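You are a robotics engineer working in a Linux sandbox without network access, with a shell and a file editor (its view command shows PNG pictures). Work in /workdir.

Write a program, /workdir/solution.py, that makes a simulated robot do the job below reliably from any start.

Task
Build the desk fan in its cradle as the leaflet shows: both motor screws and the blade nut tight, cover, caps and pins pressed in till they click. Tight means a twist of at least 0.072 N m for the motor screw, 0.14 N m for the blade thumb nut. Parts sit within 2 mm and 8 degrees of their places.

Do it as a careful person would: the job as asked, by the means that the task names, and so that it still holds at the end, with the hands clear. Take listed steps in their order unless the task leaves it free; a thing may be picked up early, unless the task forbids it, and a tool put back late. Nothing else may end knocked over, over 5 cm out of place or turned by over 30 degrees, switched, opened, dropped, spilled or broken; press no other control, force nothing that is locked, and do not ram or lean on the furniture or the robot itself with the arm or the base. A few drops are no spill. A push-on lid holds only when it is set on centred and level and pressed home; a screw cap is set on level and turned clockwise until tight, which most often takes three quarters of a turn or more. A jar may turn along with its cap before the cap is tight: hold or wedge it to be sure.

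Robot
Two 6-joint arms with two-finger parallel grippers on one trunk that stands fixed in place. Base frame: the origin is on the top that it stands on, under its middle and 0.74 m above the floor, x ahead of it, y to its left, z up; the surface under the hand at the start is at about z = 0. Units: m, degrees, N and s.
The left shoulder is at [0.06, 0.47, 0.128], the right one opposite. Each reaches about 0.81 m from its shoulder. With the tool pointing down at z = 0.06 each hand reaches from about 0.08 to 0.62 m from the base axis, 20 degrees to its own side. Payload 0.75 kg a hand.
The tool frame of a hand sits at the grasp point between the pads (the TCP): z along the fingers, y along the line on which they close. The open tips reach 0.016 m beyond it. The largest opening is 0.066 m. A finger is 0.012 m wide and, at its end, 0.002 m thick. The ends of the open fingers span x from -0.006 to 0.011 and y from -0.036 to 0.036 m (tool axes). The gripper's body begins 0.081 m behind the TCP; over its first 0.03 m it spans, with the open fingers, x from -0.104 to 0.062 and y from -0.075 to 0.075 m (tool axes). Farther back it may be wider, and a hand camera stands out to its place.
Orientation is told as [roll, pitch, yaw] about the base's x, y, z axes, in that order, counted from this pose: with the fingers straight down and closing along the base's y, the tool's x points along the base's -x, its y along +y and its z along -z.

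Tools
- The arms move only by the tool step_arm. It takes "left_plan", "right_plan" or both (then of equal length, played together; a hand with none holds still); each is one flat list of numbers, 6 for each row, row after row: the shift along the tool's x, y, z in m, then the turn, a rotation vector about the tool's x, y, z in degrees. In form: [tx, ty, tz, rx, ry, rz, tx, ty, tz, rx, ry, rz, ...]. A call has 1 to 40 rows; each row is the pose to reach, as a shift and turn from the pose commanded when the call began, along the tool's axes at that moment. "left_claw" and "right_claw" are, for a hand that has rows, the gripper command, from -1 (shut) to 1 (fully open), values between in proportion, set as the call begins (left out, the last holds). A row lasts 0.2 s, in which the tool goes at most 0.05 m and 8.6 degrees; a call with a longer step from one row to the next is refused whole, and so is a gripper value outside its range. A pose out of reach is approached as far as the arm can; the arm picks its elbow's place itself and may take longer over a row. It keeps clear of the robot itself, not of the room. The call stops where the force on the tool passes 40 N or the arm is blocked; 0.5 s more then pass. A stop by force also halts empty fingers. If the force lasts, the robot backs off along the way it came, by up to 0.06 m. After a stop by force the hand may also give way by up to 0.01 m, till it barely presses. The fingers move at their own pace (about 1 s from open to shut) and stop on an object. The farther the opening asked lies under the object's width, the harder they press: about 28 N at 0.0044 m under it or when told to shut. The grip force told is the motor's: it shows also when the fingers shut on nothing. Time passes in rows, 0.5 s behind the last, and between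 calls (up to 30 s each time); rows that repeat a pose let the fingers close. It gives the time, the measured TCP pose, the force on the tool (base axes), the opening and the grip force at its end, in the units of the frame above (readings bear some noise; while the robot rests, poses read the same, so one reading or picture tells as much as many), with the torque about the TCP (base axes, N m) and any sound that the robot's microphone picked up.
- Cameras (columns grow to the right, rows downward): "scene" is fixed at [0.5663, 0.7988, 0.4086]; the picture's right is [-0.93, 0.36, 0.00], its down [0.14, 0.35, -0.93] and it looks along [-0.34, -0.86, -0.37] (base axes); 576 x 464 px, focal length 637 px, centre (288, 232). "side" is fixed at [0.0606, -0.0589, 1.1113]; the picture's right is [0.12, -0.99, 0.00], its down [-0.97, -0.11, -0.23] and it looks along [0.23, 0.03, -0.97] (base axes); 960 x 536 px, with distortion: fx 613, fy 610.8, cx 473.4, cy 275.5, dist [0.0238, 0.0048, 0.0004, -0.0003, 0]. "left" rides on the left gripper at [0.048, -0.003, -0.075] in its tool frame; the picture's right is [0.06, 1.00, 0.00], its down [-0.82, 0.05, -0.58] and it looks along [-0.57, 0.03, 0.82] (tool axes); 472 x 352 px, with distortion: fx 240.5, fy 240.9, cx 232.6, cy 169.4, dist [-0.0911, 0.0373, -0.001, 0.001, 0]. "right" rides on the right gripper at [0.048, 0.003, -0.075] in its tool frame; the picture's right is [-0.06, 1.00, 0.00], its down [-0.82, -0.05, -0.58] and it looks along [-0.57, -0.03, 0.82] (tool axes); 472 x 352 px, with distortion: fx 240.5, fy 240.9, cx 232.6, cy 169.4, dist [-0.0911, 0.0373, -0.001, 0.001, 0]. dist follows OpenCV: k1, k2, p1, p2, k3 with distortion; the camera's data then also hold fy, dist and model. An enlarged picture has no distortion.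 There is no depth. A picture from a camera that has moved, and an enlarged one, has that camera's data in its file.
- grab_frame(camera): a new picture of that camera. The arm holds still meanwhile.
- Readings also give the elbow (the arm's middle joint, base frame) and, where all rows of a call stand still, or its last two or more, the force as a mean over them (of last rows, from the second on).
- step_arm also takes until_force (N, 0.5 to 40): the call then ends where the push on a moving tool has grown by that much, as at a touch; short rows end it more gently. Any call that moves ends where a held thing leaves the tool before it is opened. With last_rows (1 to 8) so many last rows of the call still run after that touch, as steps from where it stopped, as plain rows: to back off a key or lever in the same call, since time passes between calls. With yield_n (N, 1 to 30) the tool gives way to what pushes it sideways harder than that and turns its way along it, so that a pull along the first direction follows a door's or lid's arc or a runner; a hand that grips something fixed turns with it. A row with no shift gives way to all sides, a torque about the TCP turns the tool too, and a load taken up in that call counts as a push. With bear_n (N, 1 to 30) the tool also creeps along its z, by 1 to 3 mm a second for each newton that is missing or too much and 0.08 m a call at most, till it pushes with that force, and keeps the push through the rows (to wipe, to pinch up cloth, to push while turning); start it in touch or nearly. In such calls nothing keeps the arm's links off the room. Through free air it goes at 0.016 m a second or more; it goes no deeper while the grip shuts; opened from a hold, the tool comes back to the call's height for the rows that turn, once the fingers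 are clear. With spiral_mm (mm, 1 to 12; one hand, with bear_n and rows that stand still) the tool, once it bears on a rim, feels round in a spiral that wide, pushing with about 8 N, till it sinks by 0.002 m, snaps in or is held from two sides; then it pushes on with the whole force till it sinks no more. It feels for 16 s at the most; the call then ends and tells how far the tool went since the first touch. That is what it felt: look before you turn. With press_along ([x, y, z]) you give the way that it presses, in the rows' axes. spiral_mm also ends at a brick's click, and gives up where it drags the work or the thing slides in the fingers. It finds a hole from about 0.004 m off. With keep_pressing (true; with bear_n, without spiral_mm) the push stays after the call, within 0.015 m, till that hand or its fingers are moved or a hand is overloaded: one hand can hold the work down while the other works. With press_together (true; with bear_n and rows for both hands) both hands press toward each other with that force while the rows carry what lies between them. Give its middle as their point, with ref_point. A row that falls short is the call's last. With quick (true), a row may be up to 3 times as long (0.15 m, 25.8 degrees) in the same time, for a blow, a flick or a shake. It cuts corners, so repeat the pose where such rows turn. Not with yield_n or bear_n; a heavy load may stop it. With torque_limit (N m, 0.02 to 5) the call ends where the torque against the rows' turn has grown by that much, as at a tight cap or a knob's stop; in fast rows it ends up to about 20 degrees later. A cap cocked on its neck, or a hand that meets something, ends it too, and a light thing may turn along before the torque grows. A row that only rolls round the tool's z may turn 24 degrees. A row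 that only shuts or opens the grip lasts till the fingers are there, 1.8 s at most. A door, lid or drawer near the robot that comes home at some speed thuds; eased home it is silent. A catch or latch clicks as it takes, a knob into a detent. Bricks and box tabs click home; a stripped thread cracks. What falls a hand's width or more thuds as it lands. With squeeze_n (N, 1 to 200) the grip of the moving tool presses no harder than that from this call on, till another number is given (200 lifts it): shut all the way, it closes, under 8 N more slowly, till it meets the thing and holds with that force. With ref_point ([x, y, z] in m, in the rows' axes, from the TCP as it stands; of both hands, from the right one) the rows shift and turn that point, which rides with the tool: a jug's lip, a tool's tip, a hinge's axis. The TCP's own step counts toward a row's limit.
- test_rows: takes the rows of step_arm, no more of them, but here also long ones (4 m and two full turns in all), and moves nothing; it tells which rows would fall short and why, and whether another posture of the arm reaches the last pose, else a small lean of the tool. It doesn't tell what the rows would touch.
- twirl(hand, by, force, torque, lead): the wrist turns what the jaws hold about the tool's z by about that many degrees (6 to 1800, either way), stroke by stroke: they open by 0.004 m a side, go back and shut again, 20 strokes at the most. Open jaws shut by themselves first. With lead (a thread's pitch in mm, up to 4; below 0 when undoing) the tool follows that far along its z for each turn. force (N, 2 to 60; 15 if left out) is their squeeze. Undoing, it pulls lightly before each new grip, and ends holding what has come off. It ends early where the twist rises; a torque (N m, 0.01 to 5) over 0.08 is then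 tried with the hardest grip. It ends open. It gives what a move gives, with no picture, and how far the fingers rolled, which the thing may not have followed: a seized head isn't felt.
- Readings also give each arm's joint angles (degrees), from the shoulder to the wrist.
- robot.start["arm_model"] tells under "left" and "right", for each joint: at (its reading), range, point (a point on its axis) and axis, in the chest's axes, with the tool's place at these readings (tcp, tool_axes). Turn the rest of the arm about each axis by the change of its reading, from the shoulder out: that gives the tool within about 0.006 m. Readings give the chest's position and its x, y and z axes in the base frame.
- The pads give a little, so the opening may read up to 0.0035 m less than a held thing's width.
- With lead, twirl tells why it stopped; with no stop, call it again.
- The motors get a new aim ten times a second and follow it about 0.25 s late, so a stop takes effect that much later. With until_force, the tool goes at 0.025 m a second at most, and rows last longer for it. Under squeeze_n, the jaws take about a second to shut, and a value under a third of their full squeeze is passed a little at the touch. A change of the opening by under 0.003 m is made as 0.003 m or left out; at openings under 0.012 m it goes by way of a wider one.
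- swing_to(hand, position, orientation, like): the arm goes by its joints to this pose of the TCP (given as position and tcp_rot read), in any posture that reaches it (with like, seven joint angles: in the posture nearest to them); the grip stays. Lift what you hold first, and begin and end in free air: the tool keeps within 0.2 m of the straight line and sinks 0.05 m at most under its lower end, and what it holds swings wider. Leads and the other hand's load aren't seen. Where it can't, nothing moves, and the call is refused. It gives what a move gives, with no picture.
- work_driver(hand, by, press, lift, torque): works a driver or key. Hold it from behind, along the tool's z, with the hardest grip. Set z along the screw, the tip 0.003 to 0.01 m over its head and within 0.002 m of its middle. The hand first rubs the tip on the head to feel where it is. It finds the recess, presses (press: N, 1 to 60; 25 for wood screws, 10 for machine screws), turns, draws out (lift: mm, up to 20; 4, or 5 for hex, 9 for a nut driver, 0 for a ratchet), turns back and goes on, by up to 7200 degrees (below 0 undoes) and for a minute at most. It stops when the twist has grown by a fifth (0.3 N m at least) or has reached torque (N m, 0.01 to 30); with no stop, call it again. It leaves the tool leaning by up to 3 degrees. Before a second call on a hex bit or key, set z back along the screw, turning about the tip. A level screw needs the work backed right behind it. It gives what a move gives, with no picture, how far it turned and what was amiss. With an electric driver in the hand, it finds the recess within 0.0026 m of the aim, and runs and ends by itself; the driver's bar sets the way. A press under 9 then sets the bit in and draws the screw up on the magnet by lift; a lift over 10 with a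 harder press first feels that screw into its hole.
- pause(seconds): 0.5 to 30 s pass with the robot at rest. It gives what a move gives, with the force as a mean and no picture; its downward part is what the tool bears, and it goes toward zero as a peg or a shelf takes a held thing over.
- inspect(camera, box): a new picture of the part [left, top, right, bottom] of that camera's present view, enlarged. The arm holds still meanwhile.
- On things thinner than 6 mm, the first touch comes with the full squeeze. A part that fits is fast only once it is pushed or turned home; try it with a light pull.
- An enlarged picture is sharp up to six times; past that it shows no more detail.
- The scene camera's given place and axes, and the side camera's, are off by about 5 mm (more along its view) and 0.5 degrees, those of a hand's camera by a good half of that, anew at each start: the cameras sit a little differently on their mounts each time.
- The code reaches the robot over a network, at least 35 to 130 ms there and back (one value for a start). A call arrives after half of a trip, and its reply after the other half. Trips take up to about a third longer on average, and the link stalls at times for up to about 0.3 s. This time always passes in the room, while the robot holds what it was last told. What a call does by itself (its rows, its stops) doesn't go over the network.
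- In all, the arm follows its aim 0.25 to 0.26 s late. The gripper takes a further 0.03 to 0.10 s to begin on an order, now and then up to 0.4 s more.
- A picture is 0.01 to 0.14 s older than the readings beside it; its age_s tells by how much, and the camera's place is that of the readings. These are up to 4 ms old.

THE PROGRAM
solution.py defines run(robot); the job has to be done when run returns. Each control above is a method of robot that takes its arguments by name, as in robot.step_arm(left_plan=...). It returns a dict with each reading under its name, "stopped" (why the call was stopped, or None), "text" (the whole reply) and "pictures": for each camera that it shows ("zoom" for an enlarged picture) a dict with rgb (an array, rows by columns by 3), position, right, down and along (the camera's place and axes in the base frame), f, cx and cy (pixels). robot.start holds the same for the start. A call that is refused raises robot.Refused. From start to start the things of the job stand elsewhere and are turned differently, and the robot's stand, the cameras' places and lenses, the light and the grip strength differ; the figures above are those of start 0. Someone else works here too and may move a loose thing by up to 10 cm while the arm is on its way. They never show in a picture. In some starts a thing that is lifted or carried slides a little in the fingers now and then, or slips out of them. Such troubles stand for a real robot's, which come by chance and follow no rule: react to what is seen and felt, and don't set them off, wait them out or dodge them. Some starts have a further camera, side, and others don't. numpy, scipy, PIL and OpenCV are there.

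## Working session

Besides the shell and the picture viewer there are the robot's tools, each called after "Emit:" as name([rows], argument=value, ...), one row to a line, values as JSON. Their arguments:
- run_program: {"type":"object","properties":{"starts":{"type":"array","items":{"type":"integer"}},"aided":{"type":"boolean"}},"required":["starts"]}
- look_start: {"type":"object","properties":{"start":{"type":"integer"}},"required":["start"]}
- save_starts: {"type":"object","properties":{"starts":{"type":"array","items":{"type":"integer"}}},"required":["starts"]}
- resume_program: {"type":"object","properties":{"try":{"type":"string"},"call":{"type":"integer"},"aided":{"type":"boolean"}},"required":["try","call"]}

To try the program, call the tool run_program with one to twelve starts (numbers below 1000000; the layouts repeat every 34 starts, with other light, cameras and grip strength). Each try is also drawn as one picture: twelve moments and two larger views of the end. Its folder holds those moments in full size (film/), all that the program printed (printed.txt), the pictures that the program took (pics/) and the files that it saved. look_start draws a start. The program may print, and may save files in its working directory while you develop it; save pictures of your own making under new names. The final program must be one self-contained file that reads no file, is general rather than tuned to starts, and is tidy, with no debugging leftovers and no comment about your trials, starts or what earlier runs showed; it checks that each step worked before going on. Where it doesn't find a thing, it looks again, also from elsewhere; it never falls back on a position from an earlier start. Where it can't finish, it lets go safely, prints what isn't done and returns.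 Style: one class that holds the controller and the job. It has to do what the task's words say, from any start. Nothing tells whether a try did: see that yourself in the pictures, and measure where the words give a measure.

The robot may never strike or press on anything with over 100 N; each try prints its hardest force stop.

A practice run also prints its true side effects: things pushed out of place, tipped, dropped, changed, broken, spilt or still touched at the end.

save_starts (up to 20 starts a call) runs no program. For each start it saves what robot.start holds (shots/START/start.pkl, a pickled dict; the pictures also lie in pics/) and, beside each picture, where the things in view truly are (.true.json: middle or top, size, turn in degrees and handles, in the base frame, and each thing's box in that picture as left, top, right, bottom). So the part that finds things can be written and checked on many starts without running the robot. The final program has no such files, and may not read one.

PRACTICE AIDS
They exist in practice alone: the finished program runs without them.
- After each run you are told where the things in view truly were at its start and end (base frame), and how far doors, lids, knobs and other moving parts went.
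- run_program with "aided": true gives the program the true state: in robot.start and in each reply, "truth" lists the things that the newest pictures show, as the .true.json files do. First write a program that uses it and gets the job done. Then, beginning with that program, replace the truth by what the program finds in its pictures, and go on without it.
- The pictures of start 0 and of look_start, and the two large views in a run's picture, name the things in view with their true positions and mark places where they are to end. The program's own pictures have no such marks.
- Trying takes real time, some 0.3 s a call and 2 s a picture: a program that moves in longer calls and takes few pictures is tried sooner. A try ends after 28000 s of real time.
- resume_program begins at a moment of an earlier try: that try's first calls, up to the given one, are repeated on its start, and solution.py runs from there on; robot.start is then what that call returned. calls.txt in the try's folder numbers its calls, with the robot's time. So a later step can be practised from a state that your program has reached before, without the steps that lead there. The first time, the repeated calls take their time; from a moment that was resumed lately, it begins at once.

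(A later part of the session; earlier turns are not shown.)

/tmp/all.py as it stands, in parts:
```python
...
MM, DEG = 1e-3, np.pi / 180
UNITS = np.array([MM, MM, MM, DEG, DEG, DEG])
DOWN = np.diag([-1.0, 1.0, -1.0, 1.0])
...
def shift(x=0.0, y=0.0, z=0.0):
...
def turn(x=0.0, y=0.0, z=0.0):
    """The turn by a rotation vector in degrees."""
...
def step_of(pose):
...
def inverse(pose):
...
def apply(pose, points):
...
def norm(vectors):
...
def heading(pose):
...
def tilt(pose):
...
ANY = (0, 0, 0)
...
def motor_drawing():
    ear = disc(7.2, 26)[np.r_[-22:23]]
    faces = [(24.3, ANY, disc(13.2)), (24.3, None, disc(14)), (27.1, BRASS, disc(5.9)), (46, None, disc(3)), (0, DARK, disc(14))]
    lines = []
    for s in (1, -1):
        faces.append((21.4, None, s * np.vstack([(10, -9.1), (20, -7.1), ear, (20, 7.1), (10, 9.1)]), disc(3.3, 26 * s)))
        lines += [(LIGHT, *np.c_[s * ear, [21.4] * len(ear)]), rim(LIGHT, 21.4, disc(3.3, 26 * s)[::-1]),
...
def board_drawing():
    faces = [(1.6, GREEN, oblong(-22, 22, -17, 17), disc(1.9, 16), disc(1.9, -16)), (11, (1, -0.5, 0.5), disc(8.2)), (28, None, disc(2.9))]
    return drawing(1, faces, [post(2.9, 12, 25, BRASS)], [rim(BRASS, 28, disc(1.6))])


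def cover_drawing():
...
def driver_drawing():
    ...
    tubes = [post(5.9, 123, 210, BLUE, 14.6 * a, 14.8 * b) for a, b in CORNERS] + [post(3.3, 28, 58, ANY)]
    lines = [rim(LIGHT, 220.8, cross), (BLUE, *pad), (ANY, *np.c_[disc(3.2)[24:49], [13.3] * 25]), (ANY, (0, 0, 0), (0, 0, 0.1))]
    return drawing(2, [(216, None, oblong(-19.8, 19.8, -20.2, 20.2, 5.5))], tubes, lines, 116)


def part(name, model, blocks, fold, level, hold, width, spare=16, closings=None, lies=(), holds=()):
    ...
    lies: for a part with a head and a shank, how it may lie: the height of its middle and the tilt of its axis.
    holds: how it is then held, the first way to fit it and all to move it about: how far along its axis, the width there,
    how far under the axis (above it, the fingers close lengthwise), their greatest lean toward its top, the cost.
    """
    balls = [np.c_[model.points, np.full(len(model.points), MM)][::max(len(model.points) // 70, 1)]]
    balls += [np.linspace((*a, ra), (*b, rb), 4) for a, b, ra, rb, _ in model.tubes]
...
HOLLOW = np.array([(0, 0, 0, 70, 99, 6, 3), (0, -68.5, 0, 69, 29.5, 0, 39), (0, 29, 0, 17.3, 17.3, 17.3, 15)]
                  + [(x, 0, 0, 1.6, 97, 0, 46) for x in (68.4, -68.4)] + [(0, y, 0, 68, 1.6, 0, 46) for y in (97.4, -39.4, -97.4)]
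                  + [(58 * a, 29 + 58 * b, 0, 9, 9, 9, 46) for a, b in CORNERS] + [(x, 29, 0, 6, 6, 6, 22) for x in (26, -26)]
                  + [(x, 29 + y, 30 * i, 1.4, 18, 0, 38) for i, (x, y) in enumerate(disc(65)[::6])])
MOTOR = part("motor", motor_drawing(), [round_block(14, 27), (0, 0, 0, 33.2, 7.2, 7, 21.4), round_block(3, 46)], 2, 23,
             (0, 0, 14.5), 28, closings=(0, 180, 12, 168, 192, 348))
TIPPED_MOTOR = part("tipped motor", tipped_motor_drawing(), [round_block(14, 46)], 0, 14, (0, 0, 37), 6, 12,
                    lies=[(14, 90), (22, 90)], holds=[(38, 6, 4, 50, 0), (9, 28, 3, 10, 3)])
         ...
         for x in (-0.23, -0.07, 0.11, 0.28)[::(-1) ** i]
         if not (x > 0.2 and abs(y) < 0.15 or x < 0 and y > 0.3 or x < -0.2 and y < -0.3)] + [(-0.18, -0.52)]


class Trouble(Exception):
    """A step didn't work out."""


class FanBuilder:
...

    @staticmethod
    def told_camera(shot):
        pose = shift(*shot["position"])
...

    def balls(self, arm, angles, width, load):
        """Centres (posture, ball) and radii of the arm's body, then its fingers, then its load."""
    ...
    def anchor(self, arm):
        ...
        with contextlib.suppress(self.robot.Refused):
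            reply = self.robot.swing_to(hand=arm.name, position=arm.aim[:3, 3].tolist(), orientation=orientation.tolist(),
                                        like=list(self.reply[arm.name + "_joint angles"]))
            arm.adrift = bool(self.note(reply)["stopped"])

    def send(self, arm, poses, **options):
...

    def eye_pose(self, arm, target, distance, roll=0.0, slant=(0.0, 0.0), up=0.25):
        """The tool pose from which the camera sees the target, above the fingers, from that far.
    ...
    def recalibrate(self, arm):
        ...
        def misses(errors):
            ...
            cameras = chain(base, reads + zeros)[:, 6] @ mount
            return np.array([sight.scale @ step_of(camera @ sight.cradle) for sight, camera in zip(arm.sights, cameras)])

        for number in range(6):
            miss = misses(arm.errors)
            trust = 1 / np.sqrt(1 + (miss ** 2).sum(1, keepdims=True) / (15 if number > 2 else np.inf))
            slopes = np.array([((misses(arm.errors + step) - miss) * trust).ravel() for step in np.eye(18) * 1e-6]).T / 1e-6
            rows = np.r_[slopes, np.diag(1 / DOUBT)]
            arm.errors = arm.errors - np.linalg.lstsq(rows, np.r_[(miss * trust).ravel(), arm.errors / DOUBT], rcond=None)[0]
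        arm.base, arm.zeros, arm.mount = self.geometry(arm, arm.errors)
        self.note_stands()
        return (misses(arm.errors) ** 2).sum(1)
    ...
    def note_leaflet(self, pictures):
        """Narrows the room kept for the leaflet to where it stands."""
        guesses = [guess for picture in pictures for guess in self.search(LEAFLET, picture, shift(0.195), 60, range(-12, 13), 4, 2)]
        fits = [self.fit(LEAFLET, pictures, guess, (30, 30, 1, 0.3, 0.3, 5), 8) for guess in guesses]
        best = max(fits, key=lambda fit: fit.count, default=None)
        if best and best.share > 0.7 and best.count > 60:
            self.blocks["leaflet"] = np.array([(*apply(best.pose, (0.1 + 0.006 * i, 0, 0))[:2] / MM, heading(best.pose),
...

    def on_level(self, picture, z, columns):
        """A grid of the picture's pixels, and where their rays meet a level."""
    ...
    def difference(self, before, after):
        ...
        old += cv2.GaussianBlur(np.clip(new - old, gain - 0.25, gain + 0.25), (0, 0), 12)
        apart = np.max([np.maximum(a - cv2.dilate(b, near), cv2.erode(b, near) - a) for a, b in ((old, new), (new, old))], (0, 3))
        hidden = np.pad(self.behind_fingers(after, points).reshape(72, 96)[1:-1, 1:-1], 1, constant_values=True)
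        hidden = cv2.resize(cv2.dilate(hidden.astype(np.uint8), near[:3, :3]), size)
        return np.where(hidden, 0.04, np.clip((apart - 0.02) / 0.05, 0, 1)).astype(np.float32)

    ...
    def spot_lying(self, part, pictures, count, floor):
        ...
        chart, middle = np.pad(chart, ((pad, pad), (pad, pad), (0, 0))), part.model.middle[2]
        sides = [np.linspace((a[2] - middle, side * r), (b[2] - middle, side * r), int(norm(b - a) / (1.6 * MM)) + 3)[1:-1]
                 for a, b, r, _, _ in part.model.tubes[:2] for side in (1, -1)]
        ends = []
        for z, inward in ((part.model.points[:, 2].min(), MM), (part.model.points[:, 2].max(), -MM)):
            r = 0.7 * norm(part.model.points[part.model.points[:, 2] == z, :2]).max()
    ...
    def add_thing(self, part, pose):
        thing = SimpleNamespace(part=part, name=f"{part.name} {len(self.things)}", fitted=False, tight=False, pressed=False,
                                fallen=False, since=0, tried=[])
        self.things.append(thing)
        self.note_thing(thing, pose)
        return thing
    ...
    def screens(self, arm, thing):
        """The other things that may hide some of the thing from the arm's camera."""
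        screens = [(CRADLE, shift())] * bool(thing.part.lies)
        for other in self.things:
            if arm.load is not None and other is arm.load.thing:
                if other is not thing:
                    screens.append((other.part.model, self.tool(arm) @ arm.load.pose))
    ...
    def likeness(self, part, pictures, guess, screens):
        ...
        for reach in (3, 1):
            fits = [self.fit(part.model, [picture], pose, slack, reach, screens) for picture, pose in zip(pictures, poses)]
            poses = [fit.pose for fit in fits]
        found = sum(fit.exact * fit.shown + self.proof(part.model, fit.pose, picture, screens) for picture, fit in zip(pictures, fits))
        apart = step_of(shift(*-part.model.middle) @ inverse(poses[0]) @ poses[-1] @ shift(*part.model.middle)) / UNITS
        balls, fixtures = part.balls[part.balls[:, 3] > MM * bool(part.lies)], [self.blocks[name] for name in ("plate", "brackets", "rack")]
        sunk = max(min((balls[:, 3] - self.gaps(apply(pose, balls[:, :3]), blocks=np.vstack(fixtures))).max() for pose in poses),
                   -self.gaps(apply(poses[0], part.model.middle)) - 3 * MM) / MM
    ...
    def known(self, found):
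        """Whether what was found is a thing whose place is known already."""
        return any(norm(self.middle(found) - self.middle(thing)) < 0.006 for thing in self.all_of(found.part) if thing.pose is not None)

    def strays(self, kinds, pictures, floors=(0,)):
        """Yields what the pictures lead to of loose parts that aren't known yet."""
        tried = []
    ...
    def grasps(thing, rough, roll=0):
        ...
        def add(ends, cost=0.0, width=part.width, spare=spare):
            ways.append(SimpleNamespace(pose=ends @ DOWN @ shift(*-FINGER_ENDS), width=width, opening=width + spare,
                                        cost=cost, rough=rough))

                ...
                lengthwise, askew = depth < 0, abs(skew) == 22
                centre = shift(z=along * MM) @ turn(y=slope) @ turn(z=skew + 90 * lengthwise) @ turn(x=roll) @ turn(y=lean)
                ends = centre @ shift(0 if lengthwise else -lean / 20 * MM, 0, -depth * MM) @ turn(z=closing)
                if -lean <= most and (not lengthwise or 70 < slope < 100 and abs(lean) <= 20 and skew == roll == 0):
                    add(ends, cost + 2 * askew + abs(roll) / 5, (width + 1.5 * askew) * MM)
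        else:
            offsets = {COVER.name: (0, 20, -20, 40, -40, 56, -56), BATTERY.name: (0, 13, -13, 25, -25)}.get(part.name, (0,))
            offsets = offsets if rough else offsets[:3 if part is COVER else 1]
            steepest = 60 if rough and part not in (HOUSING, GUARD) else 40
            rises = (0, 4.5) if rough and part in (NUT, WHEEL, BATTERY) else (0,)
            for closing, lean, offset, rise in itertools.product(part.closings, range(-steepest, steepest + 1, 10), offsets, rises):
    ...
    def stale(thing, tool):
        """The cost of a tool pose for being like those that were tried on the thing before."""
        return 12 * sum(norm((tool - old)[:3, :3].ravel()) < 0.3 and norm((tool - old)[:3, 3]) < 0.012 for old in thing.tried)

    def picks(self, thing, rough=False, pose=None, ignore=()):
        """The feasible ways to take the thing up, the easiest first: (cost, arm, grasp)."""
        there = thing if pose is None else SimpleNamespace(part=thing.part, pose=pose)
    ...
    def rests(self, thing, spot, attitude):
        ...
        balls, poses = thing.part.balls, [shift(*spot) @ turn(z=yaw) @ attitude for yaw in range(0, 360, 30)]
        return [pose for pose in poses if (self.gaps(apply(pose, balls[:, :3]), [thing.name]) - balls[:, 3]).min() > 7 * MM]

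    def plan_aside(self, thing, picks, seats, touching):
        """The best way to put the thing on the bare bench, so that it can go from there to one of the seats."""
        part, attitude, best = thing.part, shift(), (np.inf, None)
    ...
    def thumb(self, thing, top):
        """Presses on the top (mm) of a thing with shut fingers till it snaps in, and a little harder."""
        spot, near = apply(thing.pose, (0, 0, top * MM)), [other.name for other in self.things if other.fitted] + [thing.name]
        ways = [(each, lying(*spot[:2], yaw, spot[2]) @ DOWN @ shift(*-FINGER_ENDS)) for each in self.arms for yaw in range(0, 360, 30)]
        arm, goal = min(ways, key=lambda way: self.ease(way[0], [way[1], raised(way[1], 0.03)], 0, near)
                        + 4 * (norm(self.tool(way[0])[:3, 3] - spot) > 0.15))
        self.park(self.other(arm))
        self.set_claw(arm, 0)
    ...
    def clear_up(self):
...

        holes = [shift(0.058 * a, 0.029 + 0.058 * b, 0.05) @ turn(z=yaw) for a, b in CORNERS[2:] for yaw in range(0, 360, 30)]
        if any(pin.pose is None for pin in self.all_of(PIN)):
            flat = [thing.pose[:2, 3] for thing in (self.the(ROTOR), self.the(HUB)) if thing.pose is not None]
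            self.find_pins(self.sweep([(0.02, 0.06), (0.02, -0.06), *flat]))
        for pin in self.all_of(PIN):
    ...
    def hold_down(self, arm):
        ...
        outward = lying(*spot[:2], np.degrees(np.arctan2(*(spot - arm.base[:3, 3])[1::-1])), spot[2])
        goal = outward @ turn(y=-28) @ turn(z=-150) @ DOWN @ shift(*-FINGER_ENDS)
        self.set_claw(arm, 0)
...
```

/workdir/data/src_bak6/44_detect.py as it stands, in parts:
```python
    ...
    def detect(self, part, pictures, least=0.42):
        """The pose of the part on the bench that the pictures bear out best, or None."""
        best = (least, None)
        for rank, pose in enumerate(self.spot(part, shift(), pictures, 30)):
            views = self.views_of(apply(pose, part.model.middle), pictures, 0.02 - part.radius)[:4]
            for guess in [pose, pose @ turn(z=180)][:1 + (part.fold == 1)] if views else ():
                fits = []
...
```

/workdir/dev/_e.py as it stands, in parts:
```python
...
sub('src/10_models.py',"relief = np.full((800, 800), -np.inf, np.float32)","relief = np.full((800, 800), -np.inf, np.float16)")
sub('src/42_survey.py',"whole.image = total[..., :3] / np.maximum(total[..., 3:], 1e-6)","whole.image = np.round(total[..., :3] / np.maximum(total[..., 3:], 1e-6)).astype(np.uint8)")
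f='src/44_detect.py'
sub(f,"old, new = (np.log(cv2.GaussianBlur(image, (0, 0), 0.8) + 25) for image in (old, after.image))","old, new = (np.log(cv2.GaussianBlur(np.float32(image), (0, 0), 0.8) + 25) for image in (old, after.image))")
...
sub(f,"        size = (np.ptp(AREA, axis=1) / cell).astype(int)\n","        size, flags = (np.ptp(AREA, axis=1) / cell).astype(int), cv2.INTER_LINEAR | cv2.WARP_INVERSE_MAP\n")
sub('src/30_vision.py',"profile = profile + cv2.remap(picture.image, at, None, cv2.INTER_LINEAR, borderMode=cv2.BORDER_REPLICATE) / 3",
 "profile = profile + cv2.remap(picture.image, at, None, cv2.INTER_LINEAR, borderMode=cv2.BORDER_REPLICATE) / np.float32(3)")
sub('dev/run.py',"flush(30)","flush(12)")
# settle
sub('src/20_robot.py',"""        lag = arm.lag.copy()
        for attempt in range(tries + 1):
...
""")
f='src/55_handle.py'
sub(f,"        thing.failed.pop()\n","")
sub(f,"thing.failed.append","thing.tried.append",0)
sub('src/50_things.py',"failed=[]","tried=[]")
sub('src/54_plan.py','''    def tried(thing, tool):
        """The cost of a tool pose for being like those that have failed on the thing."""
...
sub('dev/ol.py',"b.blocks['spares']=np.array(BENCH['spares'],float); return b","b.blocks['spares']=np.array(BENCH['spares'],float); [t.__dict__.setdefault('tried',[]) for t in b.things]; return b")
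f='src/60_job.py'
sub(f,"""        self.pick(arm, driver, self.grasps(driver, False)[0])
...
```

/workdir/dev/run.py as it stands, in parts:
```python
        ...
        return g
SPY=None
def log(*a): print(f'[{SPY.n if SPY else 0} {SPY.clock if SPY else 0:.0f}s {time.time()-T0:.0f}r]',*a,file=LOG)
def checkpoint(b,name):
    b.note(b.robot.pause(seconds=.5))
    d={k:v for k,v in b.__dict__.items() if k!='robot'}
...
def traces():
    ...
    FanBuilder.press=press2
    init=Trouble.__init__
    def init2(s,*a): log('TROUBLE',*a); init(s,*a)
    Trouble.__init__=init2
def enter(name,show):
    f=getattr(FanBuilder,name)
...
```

```bash
cd /workdir; cat > /tmp/wrap.py <<'E'
R={}
def r(f,n,text,count=1): R.setdefault(f,[]).append((n,count,text.strip('\n')))
f='12_parts.py'
r(f,7,'''
    faces = [(8, LIGHT, oblong(-79.5, 79.5, -111.5, 111.5)), (5.8, LIGHT, oblong(116.9, 149.2, -118, 118))]
    angle = np.array([(77.65, 68.4), (77.65, 106.8), (40.4, 106.8), (40.4, 99.95), (70.8, 99.95), (70.8, 68.4)])
    tubes, lines = [], []
''')
r(f,9,'        bracket = angle * (a, b)')
r(f,30,'''
    faces = [(24.3, ANY, disc(13.2)), (24.3, None, disc(14)), (27.1, BRASS, disc(5.9)), (46, None, disc(3)),
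             (0, DARK, disc(14))]
''')
r(f,33,'''
        wing = np.vstack([(10, -9.1), (20, -7.1), ear, (20, 7.1), (10, 9.1)])
        faces.append((21.4, None, s * wing, disc(3.3, 26 * s)))
''')
r(f,42,'''
    rims = [rim(ANY, z, disc(r)) for z, r in ((1.3, 14.1), (5, 14), (24.2, 13.6), (27.4, 5.7), (45.5, 2.9))]
    return drawing(1, (), tubes, rims)
''')
r(f,69,'''
    faces = [(1.6, GREEN, oblong(-22, 22, -17, 17), disc(1.9, 16), disc(1.9, -16)),
             (11, (1, -0.5, 0.5), disc(8.2)), (28, None, disc(2.9))]
''')
r(f,104,'''
    lines = [rim(LIGHT, 220.8, cross), (BLUE, *pad), (ANY, *np.c_[disc(3.2)[24:49], [13.3] * 25]),
             (ANY, (0, 0, 0), (0, 0, 0.1))]
''')
r(f,116,'''
    holds: how it is then held, the first way to fit it and all to move it about: how far along its axis, the width
    there, how far under the axis (above it, the fingers close lengthwise), their greatest lean to its top, the cost.
''',2)
r(f,140,'''
                  + [(x, 0, 0, 1.6, 97, 0, 46) for x in (68.4, -68.4)]
                  + [(0, y, 0, 68, 1.6, 0, 46) for y in (97.4, -39.4, -97.4)]
                  + [(58 * a, 29 + 58 * b, 0, 9, 9, 9, 46) for a, b in CORNERS]
                  + [(x, 29, 0, 6, 6, 6, 22) for x in (26, -26)]
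''',2)
f='20_robot.py'
r(f,199,'''
            reply = self.robot.swing_to(hand=arm.name, position=arm.aim[:3, 3].tolist(),
                                        orientation=orientation.tolist(),
''')
f='30_vision.py'
r(f,87,'''
            strip = cv2.remap(picture.image, at, None, cv2.INTER_LINEAR, borderMode=cv2.BORDER_REPLICATE)
            profile = profile + strip / np.float32(3)
''')
r(f,179,'''
            x, y = self.outline(picture, pose, points, tangents)[1].T
            pixels = self.project(picture, apply(pose, points) + grid[:, None])[0]
            at = np.round((pixels + 0.5) * shrink - 0.5).astype(int)
''',2)
r(f,182,'            fall = -((slope[..., :3] * x[:, None] + slope[..., 3:6] * y[:, None]) * tints).sum(2)')
f='40_look.py'
r(f,48,'''
                expected = self.told_pose(arm.name) @ arm.told_mount
                steps[arm.name].append(step_of(inverse(expected) @ self.told_camera(shot)))
''')
r(f,59,'''
            return np.array([sight.scale @ step_of(camera @ sight.cradle)
                             for sight, camera in zip(arm.sights, cameras)])
''')
r(f,64,'''
            slopes = np.array([((misses(arm.errors + step) - miss) * trust).ravel() for step in np.eye(18) * 1e-6])
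            rows, left = np.r_[slopes.T / 1e-6, np.diag(1 / DOUBT)], np.r_[(miss * trust).ravel(), arm.errors / DOUBT]
            arm.errors = arm.errors - np.linalg.lstsq(rows, left, rcond=None)[0]
''',3)
r(f,84,'                noise = 2 * np.linalg.inv(best.grip) + np.diag(np.repeat((0.25, 0.06), 3) * UNITS) ** 2')
f='42_survey.py'
r(f,54,'''
        guesses = [guess for picture in pictures
                   for guess in self.search(LEAFLET, picture, shift(0.195), 60, range(-12, 13), 4, 2)]
''')
f='44_detect.py'
r(f,16,'''
        grid = np.meshgrid(np.linspace(0, width, columns), np.linspace(0, height, columns * 3 // 4))
        pixels = np.dstack(grid).reshape(-1, 2)
''')
r(f,29,'''
        apart = np.max([np.maximum(a - cv2.dilate(b, near), cv2.erode(b, near) - a)
                        for a, b in ((old, new), (new, old))], (0, 3))
''')
r(f,93,'''
        sides = [np.linspace((a[2] - middle, side * r), (b[2] - middle, side * r),
                             int(norm(b - a) / (1.6 * MM)) + 3)[1:-1]
''')
r(f,131,'''
        best = (least, None)
        others = np.vstack([self.blocks[thing.name] for thing in self.things if thing.name in self.blocks])
''')
r(f,151,'''
        gaps = {top: np.minimum(self.gaps(grid + (0, 0, (top + 2) * MM)) / MM, top + 2) for top in tops}
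        bare = {top: (np.abs(gaps[top] - 2) < 0.6).sum() for top in tops}
''')
f='50_things.py'
r(f,5,'''
        thing = SimpleNamespace(part=part, name=f"{part.name} {len(self.things)}", fitted=False, tight=False,
                                pressed=False, fallen=False, since=0, tried=[])
''',2)
r(f,23,'''
            blocks = HOLLOW if part is HOUSING and thing.fitted else part.blocks
            blocks = blocks + (0, 0, heading(pose), 0, 0, 0, pose[2, 3] / MM)
''')
r(f,71,'''
            yaws = (-5, 0, 5)
            if upright and (radius > 10 or not part.fold):
                yaws = range(0, 360 // (part.fold or 360), 4)
''')
r(f,102,'''
        bit = apply(picture.tool @ load.pose, [(0, 0, 0), (0, 0, 0.06)])
        details = [self.picture(arm, bit, 10, 6)] if part is DRIVER else []
''')
r(f,105,'''
        slips, rolls = (0, 1, -1) if part is SCREW else (0,), (0, 6, -6) if small else (0,)
        near = list(itertools.product(slips, (0,), (0, 6, -6), rolls, (0,)))
''')
r(f,136,'''
            propped = [(part.level, lean) for lean in range(180, 40 if part is TIPPED_MOTOR else 0, -22)]
            lies = propped if tumbled else part.lies
''')
r(f,147,'''
            fits = [self.fit(part.model, [picture], pose, slack, reach, screens)
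                    for picture, pose in zip(pictures, poses)]
''')
r(f,149,'''
        found = sum(fit.exact * fit.shown + self.proof(part.model, fit.pose, picture, screens)
                    for picture, fit in zip(pictures, fits))
''')
r(f,151,'''
        balls = part.balls[part.balls[:, 3] > MM * bool(part.lies)]
        fixtures = np.vstack([self.blocks[name] for name in ("plate", "brackets", "rack")])
        sunk = max(min((balls[:, 3] - self.gaps(apply(pose, balls[:, :3]), blocks=fixtures)).max() for pose in poses),
''',2)
r(f,159,'''
        screens = [(CRADLE, shift())]
        screens += [(thing.part.model, thing.pose) for thing in self.things if thing.fitted and thing.part is not ROTOR]
''')
r(f,165,'''
            slack = self.slack(part, 6, 6, 14, 14)
            fits = [self.fit(part.model, [picture], guess, slack, 2.5 * grain, screens) for guess in guesses]
''')
r(f,180,'        """The pose of a part with that middle and attitude, made exact if it is nearly flat on bench or cradle."""')
r(f,185,'''
        alike = [flat for flat in flats if abs(flat[0] - height) < 2.6 and abs(flat[1] - lean) < 4]
        height, lean = alike[0] if alike else (height - 0.7, lean)
''')
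r(f,220,'''
            change = cv2.GaussianBlur(self.difference(before, after), (0, 0), size * after.f / 0.6)
            change, pixels = np.pad(change, 1, constant_values=0.04), self.project(after, grid)[0] + 1.5
            columns, rows = np.clip(pixels, 0, np.array(change.shape[::-1]) - 1).astype(int).T
''',2)
r(f,232,'''
        return any(norm(self.middle(found) - self.middle(thing)) < 0.006
                   for thing in self.all_of(found.part) if thing.pose is not None)
''')
r(f,260,'''
            floors = self.floors([spot], 0.035 + thing.part.radius / 2)
            yield self.examine(kinds, spot, floors, 35, thing.part.radius > 0.05)
''')
r(f,270,'''
        upright = last is not None and not thing.fallen and tilt(last) < 30
        if upright and any(self.look_at(thing, True) for _ in range(2)):
''')
f='54_plan.py'
r(f,20,'''
            leans = (0, 15, -15, 30, -30) if rough else (0,)
            for gap, closing, lean in itertools.product(range(106, 466, 72), ACROSS, leans):
''')
r(f,32,'''
                centre = shift(z=along * MM) @ turn(y=slope) @ turn(z=skew + 90 * lengthwise)
                centre = centre @ turn(x=roll) @ turn(y=lean)
''')
r(f,37,'''
            offsets = {COVER.name: (0, 20, -20, 40, -40, 56, -56), BATTERY.name: (0, 13, -13, 25, -25)}
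            offsets = offsets.get(part.name, (0,))[:None if rough else 3 if part is COVER else 1]
''',2)
r(f,41,'''
            leans = range(-steepest, steepest + 1, 10)
            for closing, lean, offset, rise in itertools.product(part.closings, leans, offsets, rises):
                height = rise + 3 * abs(np.sin(lean * DEG))
                ends = shift(*part.hold) @ turn(z=closing) @ shift(offset * MM, 0, height * MM)
''',2)
r(f,72,'''
        return 12 * sum(norm((tool - old)[:3, :3].ravel()) < 0.3 and norm((tool - old)[:3, 3]) < 0.012
                        for old in thing.tried)
''')
r(f,117,'''
        return [pose for pose in poses
                if (self.gaps(apply(pose, balls[:, :3]), [thing.name]) - balls[:, 3]).min() > 7 * MM]
''')
r(f,150,'''
            slants = itertools.product(self.arms, (90, -90), (0, 15, -15, -30), (0, 20, -20, 40, -40), (4, 12, 24))
            for arm, flip, back, aside, gap in slants:
                ends = lying(x, y, yaw, z) @ shift(-gap * MM) @ turn(aside, -back) @ turn(z=flip)
                start = tool_at(ends)
''',2)
r(f,173,'''
            under = self.middle(thing) * (1, 1, 0) + along * runs[:, None]
            under[:, 2] = max(self.floor_of(thing) - 9 * MM, 0)
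''')
f='55_handle.py'
r(f,158,'''
        clear = blend(way.end, way.start, 0 if way.opening else 0.15) @ shift(z=-0.04)
        self.glide(arm, clear, 0.006, rest=1, learn=False)
''')
r(f,186,'''
        spot, near = apply(thing.pose, (0, 0, top * MM)), [other.name for other in self.things if other.fitted]
        near.append(thing.name)
        ways = [(arm, tool_at(lying(*spot[:2], yaw, spot[2]))) for arm in self.arms for yaw in range(0, 360, 30)]
''',2)
f='60_job.py'
r(f,34,'''
        others = np.vstack([self.blocks[name] for name in parts])
        if self.gaps(points, blocks=others).min() < 0 and self.picks(pin, True):
''')
r(f,50,'''
        holes = [shift(0.058 * a, 0.029 + 0.058 * b, 0.05) @ turn(z=yaw)
                 for a, b in CORNERS[2:] for yaw in range(0, 360, 30)]
''')
r(f,133,'''
        holes = [apply(motor.pose, (x, 0, 0.0305)) for x in (0.026, -0.026)]
        hole = min(holes, key=lambda hole: norm(hole - self.middle(screw)))
''')
r(f,148,'''
            push = self.pushing(arm, hole, 2)
            self.glide(arm, raised(nudge @ goal(3), -6 * MM), 0.003, rest=2, push=push, learn=False)
''')
r(f,212,'''
            centre = lying(*axis[:2, 3], heading(self.tool(arm) @ DOWN), housing.pose[2, 3] + 0.0441)
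            goal = centre @ DOWN @ shift(*-ends)
''')
for f,items in R.items():
    L=open('src/'+f).read().split('\n')
    for n,c,t in sorted(items,reverse=True): L[n-1:n-1+c]=t.split('\n')
    open('src/'+f,'w').write('\n'.join(L))
E
python3 /tmp/wrap.py; cd dev; cat > e1.py <<'E'
from ed import *
sub('src/15_tables.py','''class Trouble(Exception):
    """A step didn't work out."""
''','''# Raised where a step didn't work out.
Trouble = RuntimeError


def tool_at(ends):
    """The tool pose that puts the fingers' ends at a pose, pointing down its z."""
    return ends @ DOWN @ shift(*-FINGER_ENDS)
''')
sub('src/15_tables.py','''[(-0.18, -0.52)]


# Raised''','''[(-0.18, -0.52)]
# Raised''')
sub('src/54_plan.py','''            ways.append(SimpleNamespace(pose=ends @ DOWN @ shift(*-FINGER_ENDS), width=width, opening=width + spare,
                                        cost=cost, rough=rough))''','''            ways.append(SimpleNamespace(pose=tool_at(ends), width=width, opening=width + spare, cost=cost, rough=rough))''')
sub('src/54_plan.py','''                ends = lying(x, y, yaw, z) @ shift(-gap * MM) @ turn(aside, -back) @ turn(z=flip)
                start = tool_at(ends)''','''                start = tool_at(lying(x, y, yaw, z) @ shift(-gap * MM) @ turn(aside, -back) @ turn(z=flip))''')
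sub('src/60_job.py','goal = outward @ turn(y=-28) @ turn(z=-150) @ DOWN @ shift(*-FINGER_ENDS)','goal = tool_at(outward @ turn(y=-28) @ turn(z=-150))')
sub('src/20_robot.py','''    def balls(self, arm''','''    @staticmethod
    def balls(arm''')
sub('src/40_look.py','''    def eye_pose(self, arm''','''    @staticmethod
    def eye_pose(arm''')
sub('src/44_detect.py','''    def on_level(self, picture''','''    @staticmethod
    def on_level(picture''')
sub('dev/run.py','''    init=Trouble.__init__
    def init2(s,*a): log('TROUBLE',*a); init(s,*a)
    Trouble.__init__=init2
''','')
sub('dev/run.py','''SPY=None
''','''SPY=None
class Trouble(Exception):
    def __init__(s,*a): log('TROUBLE',*a); super().__init__(*a)
''')
E
python3 e1.py; rm e1.py; cd ..; grep -n '.\{121,\}' src/*.py; diff <(cat data/src_bak13/*.py) <(cat src/*.py) | grep -c '^[<>]'; cat src/*.py > /tmp/all.py; python3 -c "
import ast;ast.parse(open('/tmp/all.py').read())"; diff <(cat data/src_bak13/*.py) /tmp/all.py | grep -A7 -B3 -E "how it is then held|x, y = self.outline|rows, left =|pressed=False, fallen|offsets.get|height = rise|fixtures = |slants =|near.append|change, pixels" | cut -c1-150 | head -150
```

```text
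206
>     lines = [rim(LIGHT, 220.8, cross), (BLUE, *pad), (ANY, *np.c_[disc(3.2)[24:49], [13.3] * 25]),
>              (ANY, (0, 0, 0), (0, 0, 0.1))]
328,329c335,336
<     holds: how it is then held, the first way to fit it and all to move it about: how far along its axis, the width there,
<     how far under the axis (above it, the fingers close lengthwise), their greatest lean toward its top, the cost.
---
>     holds: how it is then held, the first way to fit it and all to move it about: how far along its axis, the width
>     there, how far under the axis (above it, the fingers close lengthwise), their greatest lean to its top, the cost.
352,353c359,362
<                   + [(x, 0, 0, 1.6, 97, 0, 46) for x in (68.4, -68.4)] + [(0, y, 0, 68, 1.6, 0, 46) for y in (97.4, -39.4, -97.4)]
<                   + [(58 * a, 29 + 58 * b, 0, 9, 9, 9, 46) for a, b in CORNERS] + [(x, 29, 0, 6, 6, 6, 22) for x in (26, -26)]
---
>                   + [(x, 0, 0, 1.6, 97, 0, 46) for x in (68.4, -68.4)]
>                   + [(0, y, 0, 68, 1.6, 0, 46) for y in (97.4, -39.4, -97.4)]
--
<             pixels, normals, _ = self.outline(picture, pose, points, tangents)
<             at = np.round((self.project(picture, apply(pose, points) + grid[:, None])[0] + 0.5) * shrink - 0.5).astype(int)
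---
>             x, y = self.outline(picture, pose, points, tangents)[1].T
>             pixels = self.project(picture, apply(pose, points) + grid[:, None])[0]
>             at = np.round((pixels + 0.5) * shrink - 0.5).astype(int)
926c942
<             (x, y), fall = normals.T, -((slope[..., :3] * normals[:, :1] + slope[..., 3:6] * normals[:, 1:]) * tints).sum(2)
---
>             fall = -((slope[..., :3] * x[:, None] + slope[..., 3:6] * y[:, None]) * tints).sum(2)
965c981,982
--
<             arm.errors = arm.errors - np.linalg.lstsq(rows, np.r_[(miss * trust).ravel(), arm.errors / DOUBT], rcond=None)[0]
---
>             slopes = np.array([((misses(arm.errors + step) - miss) * trust).ravel() for step in np.eye(18) * 1e-6])
>             rows, left = np.r_[slopes.T / 1e-6, np.diag(1 / DOUBT)], np.r_[(miss * trust).ravel(), arm.errors / DOUBT]
>             arm.errors = arm.errors - np.linalg.lstsq(rows, left, rcond=None)[0]
1020c1039
<                 noise = 2 * np.linalg.inv(best.grip) + np.diag(np.array([0.25, 0.25, 0.25, 0.06, 0.06, 0.06]) * UNITS) ** 2
---
>                 noise = 2 * np.linalg.inv(best.grip) + np.diag(np.repeat((0.25, 0.06), 3) * UNITS) ** 2
1098c1117,1118
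<         guesses = [guess for picture in pictures for guess in self.search(LEAFLET, picture, shift(0.195), 60, range(-12, 13), 4, 2)]
--
<                                 fallen=False, since=0, tried=[])
---
>         thing = SimpleNamespace(part=part, name=f"{part.name} {len(self.things)}", fitted=False, tight=False,
>                                 pressed=False, fallen=False, since=0, tried=[])
1305c1331,1332
<             blocks = (HOLLOW if part is HOUSING and thing.fitted else part.blocks) + (0, 0, heading(pose), 0, 0, 0, pose[2, 3] / MM)
---
>             blocks = HOLLOW if part is HOUSING and thing.fitted else part.blocks
>             blocks = blocks + (0, 0, heading(pose), 0, 0, 0, pose[2, 3] / MM)
1353c1380,1382
<             yaws = (0,) if upright and not part.fold else range(0, 360 // part.fold, 4) if upright and radius > 10 else (-5, 0, 5)
--
>         found = sum(fit.exact * fit.shown + self.proof(part.model, fit.pose, picture, screens)
>                     for picture, fit in zip(pictures, fits))
1433,1434c1467,1469
<         balls, fixtures = part.balls[part.balls[:, 3] > MM * bool(part.lies)], [self.blocks[name] for name in ("plate", "brackets", "rack")]
<         sunk = max(min((balls[:, 3] - self.gaps(apply(pose, balls[:, :3]), blocks=np.vstack(fixtures))).max() for pose in poses),
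---
>         balls = part.balls[part.balls[:, 3] > MM * bool(part.lies)]
>         fixtures = np.vstack([self.blocks[name] for name in ("plate", "brackets", "rack")])
>         sunk = max(min((balls[:, 3] - self.gaps(apply(pose, balls[:, :3]), blocks=fixtures)).max() for pose in poses),
1441c1476,1477
<         screens = [(CRADLE, shift())] + [(thing.part.model, thing.pose) for thing in self.things if thing.fitted and thing.part is not ROTOR]
---
>         screens = [(CRADLE, shift())]
>         screens += [(thing.part.model, thing.pose) for thing in self.things if thing.fitted and thing.part is not ROTOR]
1447c1483,1484
--
<             columns, rows = np.clip(self.project(after, grid)[0] + 1.5, 0, np.array(change.shape[::-1]) - 1).astype(int).T
---
>             change = cv2.GaussianBlur(self.difference(before, after), (0, 0), size * after.f / 0.6)
>             change, pixels = np.pad(change, 1, constant_values=0.04), self.project(after, grid)[0] + 1.5
>             columns, rows = np.clip(pixels, 0, np.array(change.shape[::-1]) - 1).astype(int).T
1514c1553,1554
<         return any(norm(self.middle(found) - self.middle(thing)) < 0.006 for thing in self.all_of(found.part) if thing.pose is not None)
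---
>         return any(norm(self.middle(found) - self.middle(thing)) < 0.006
>                    for thing in self.all_of(found.part) if thing.pose is not None)
1542c1582,1583
--
<             offsets = offsets if rough else offsets[:3 if part is COVER else 1]
---
>             offsets = {COVER.name: (0, 20, -20, 40, -40, 56, -56), BATTERY.name: (0, 13, -13, 25, -25)}
>             offsets = offsets.get(part.name, (0,))[:None if rough else 3 if part is COVER else 1]
1601,1602c1644,1647
<             for closing, lean, offset, rise in itertools.product(part.closings, range(-steepest, steepest + 1, 10), offsets, rises):
<                 ends = shift(*part.hold) @ turn(z=closing) @ shift(offset * MM, 0, (rise + 3 * abs(np.sin(lean * DEG))) * MM)
---
>             leans = range(-steepest, steepest + 1, 10)
>             for closing, lean, offset, rise in itertools.product(part.closings, leans, offsets, rises):
>                 height = rise + 3 * abs(np.sin(lean * DEG))
>                 ends = shift(*part.hold) @ turn(z=closing) @ shift(offset * MM, 0, height * MM)
1632c1677,1678
<         return 12 * sum(norm((tool - old)[:3, :3].ravel()) < 0.3 and norm((tool - old)[:3, 3]) < 0.012 for old in thing.tried)
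---
>         return 12 * sum(norm((tool - old)[:3, :3].ravel()) < 0.3 and norm((tool - old)[:3, 3]) < 0.012
>                         for old in thing.tried)
1677c1723,1724
--
<             for arm, flip, back, aside, gap in itertools.product(self.arms, (90, -90), (0, 15, -15, -30), (0, 20, -20, 40, -40), (4, 12, 24)):
<                 start = lying(x, y, yaw, z) @ shift(-gap * MM) @ turn(aside, -back) @ turn(z=flip) @ DOWN @ shift(*-FINGER_ENDS)
---
>             slants = itertools.product(self.arms, (90, -90), (0, 15, -15, -30), (0, 20, -20, 40, -40), (4, 12, 24))
>             for arm, flip, back, aside, gap in slants:
>                 start = tool_at(lying(x, y, yaw, z) @ shift(-gap * MM) @ turn(aside, -back) @ turn(z=flip))
1733c1781,1782
<             under = self.middle(thing) * (1, 1, 0) + (0, 0, max(self.floor_of(thing) - 9 * MM, 0)) + along * runs[:, None]
---
>             under = self.middle(thing) * (1, 1, 0) + along * runs[:, None]
>             under[:, 2] = max(self.floor_of(thing) - 9 * MM, 0)
--
<         ways = [(each, lying(*spot[:2], yaw, spot[2]) @ DOWN @ shift(*-FINGER_ENDS)) for each in self.arms for yaw in range(0, 360, 30)]
---
>         spot, near = apply(thing.pose, (0, 0, top * MM)), [other.name for other in self.things if other.fitted]
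>         near.append(thing.name)
>         ways = [(arm, tool_at(lying(*spot[:2], yaw, spot[2]))) for arm in self.arms for yaw in range(0, 360, 30)]
2037c2088,2089
<         if self.gaps(points, blocks=np.vstack([self.blocks[name] for name in parts])).min() < 0 and self.picks(pin, True):
---
>         others = np.vstack([self.blocks[name] for name in parts])
>         if self.gaps(points, blocks=others).min() < 0 and self.picks(pin, True):
2053c2105,2106
```

```bash
cd /workdir/dev; cat > e1.py <<'E'
from ed import *
sub('src/50_things.py','''        alike = [flat for flat in flats if abs(flat[0] - height) < 2.6 and abs(flat[1] - lean) < 4]''','''        alike = [flat for flat in flats if abs(flat[0] - height) < (2.6 if part.lies else 4) > abs(flat[1] - lean)]''')
sub('src/50_things.py','''        alike = [flat for flat in flats if abs(flat[0] - height) < (2.6 if part.lies else 4) > abs(flat[1] - lean)]''','''        near = 2.6 if part.lies else 4
        alike = [flat for flat in flats if abs(flat[0] - height) < near and abs(flat[1] - lean) < 4]''')
E
python3 e1.py; rm e1.py; cd ..; cat > solution.py <<'E'
import sys; sys.path.insert(0,'/workdir/dev'); from run import *; import run as R
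@guarded
def run(robot):
    job(robot,limit=10)
E
cp solution.py dev/natural.py
```

```text
(no output)
```

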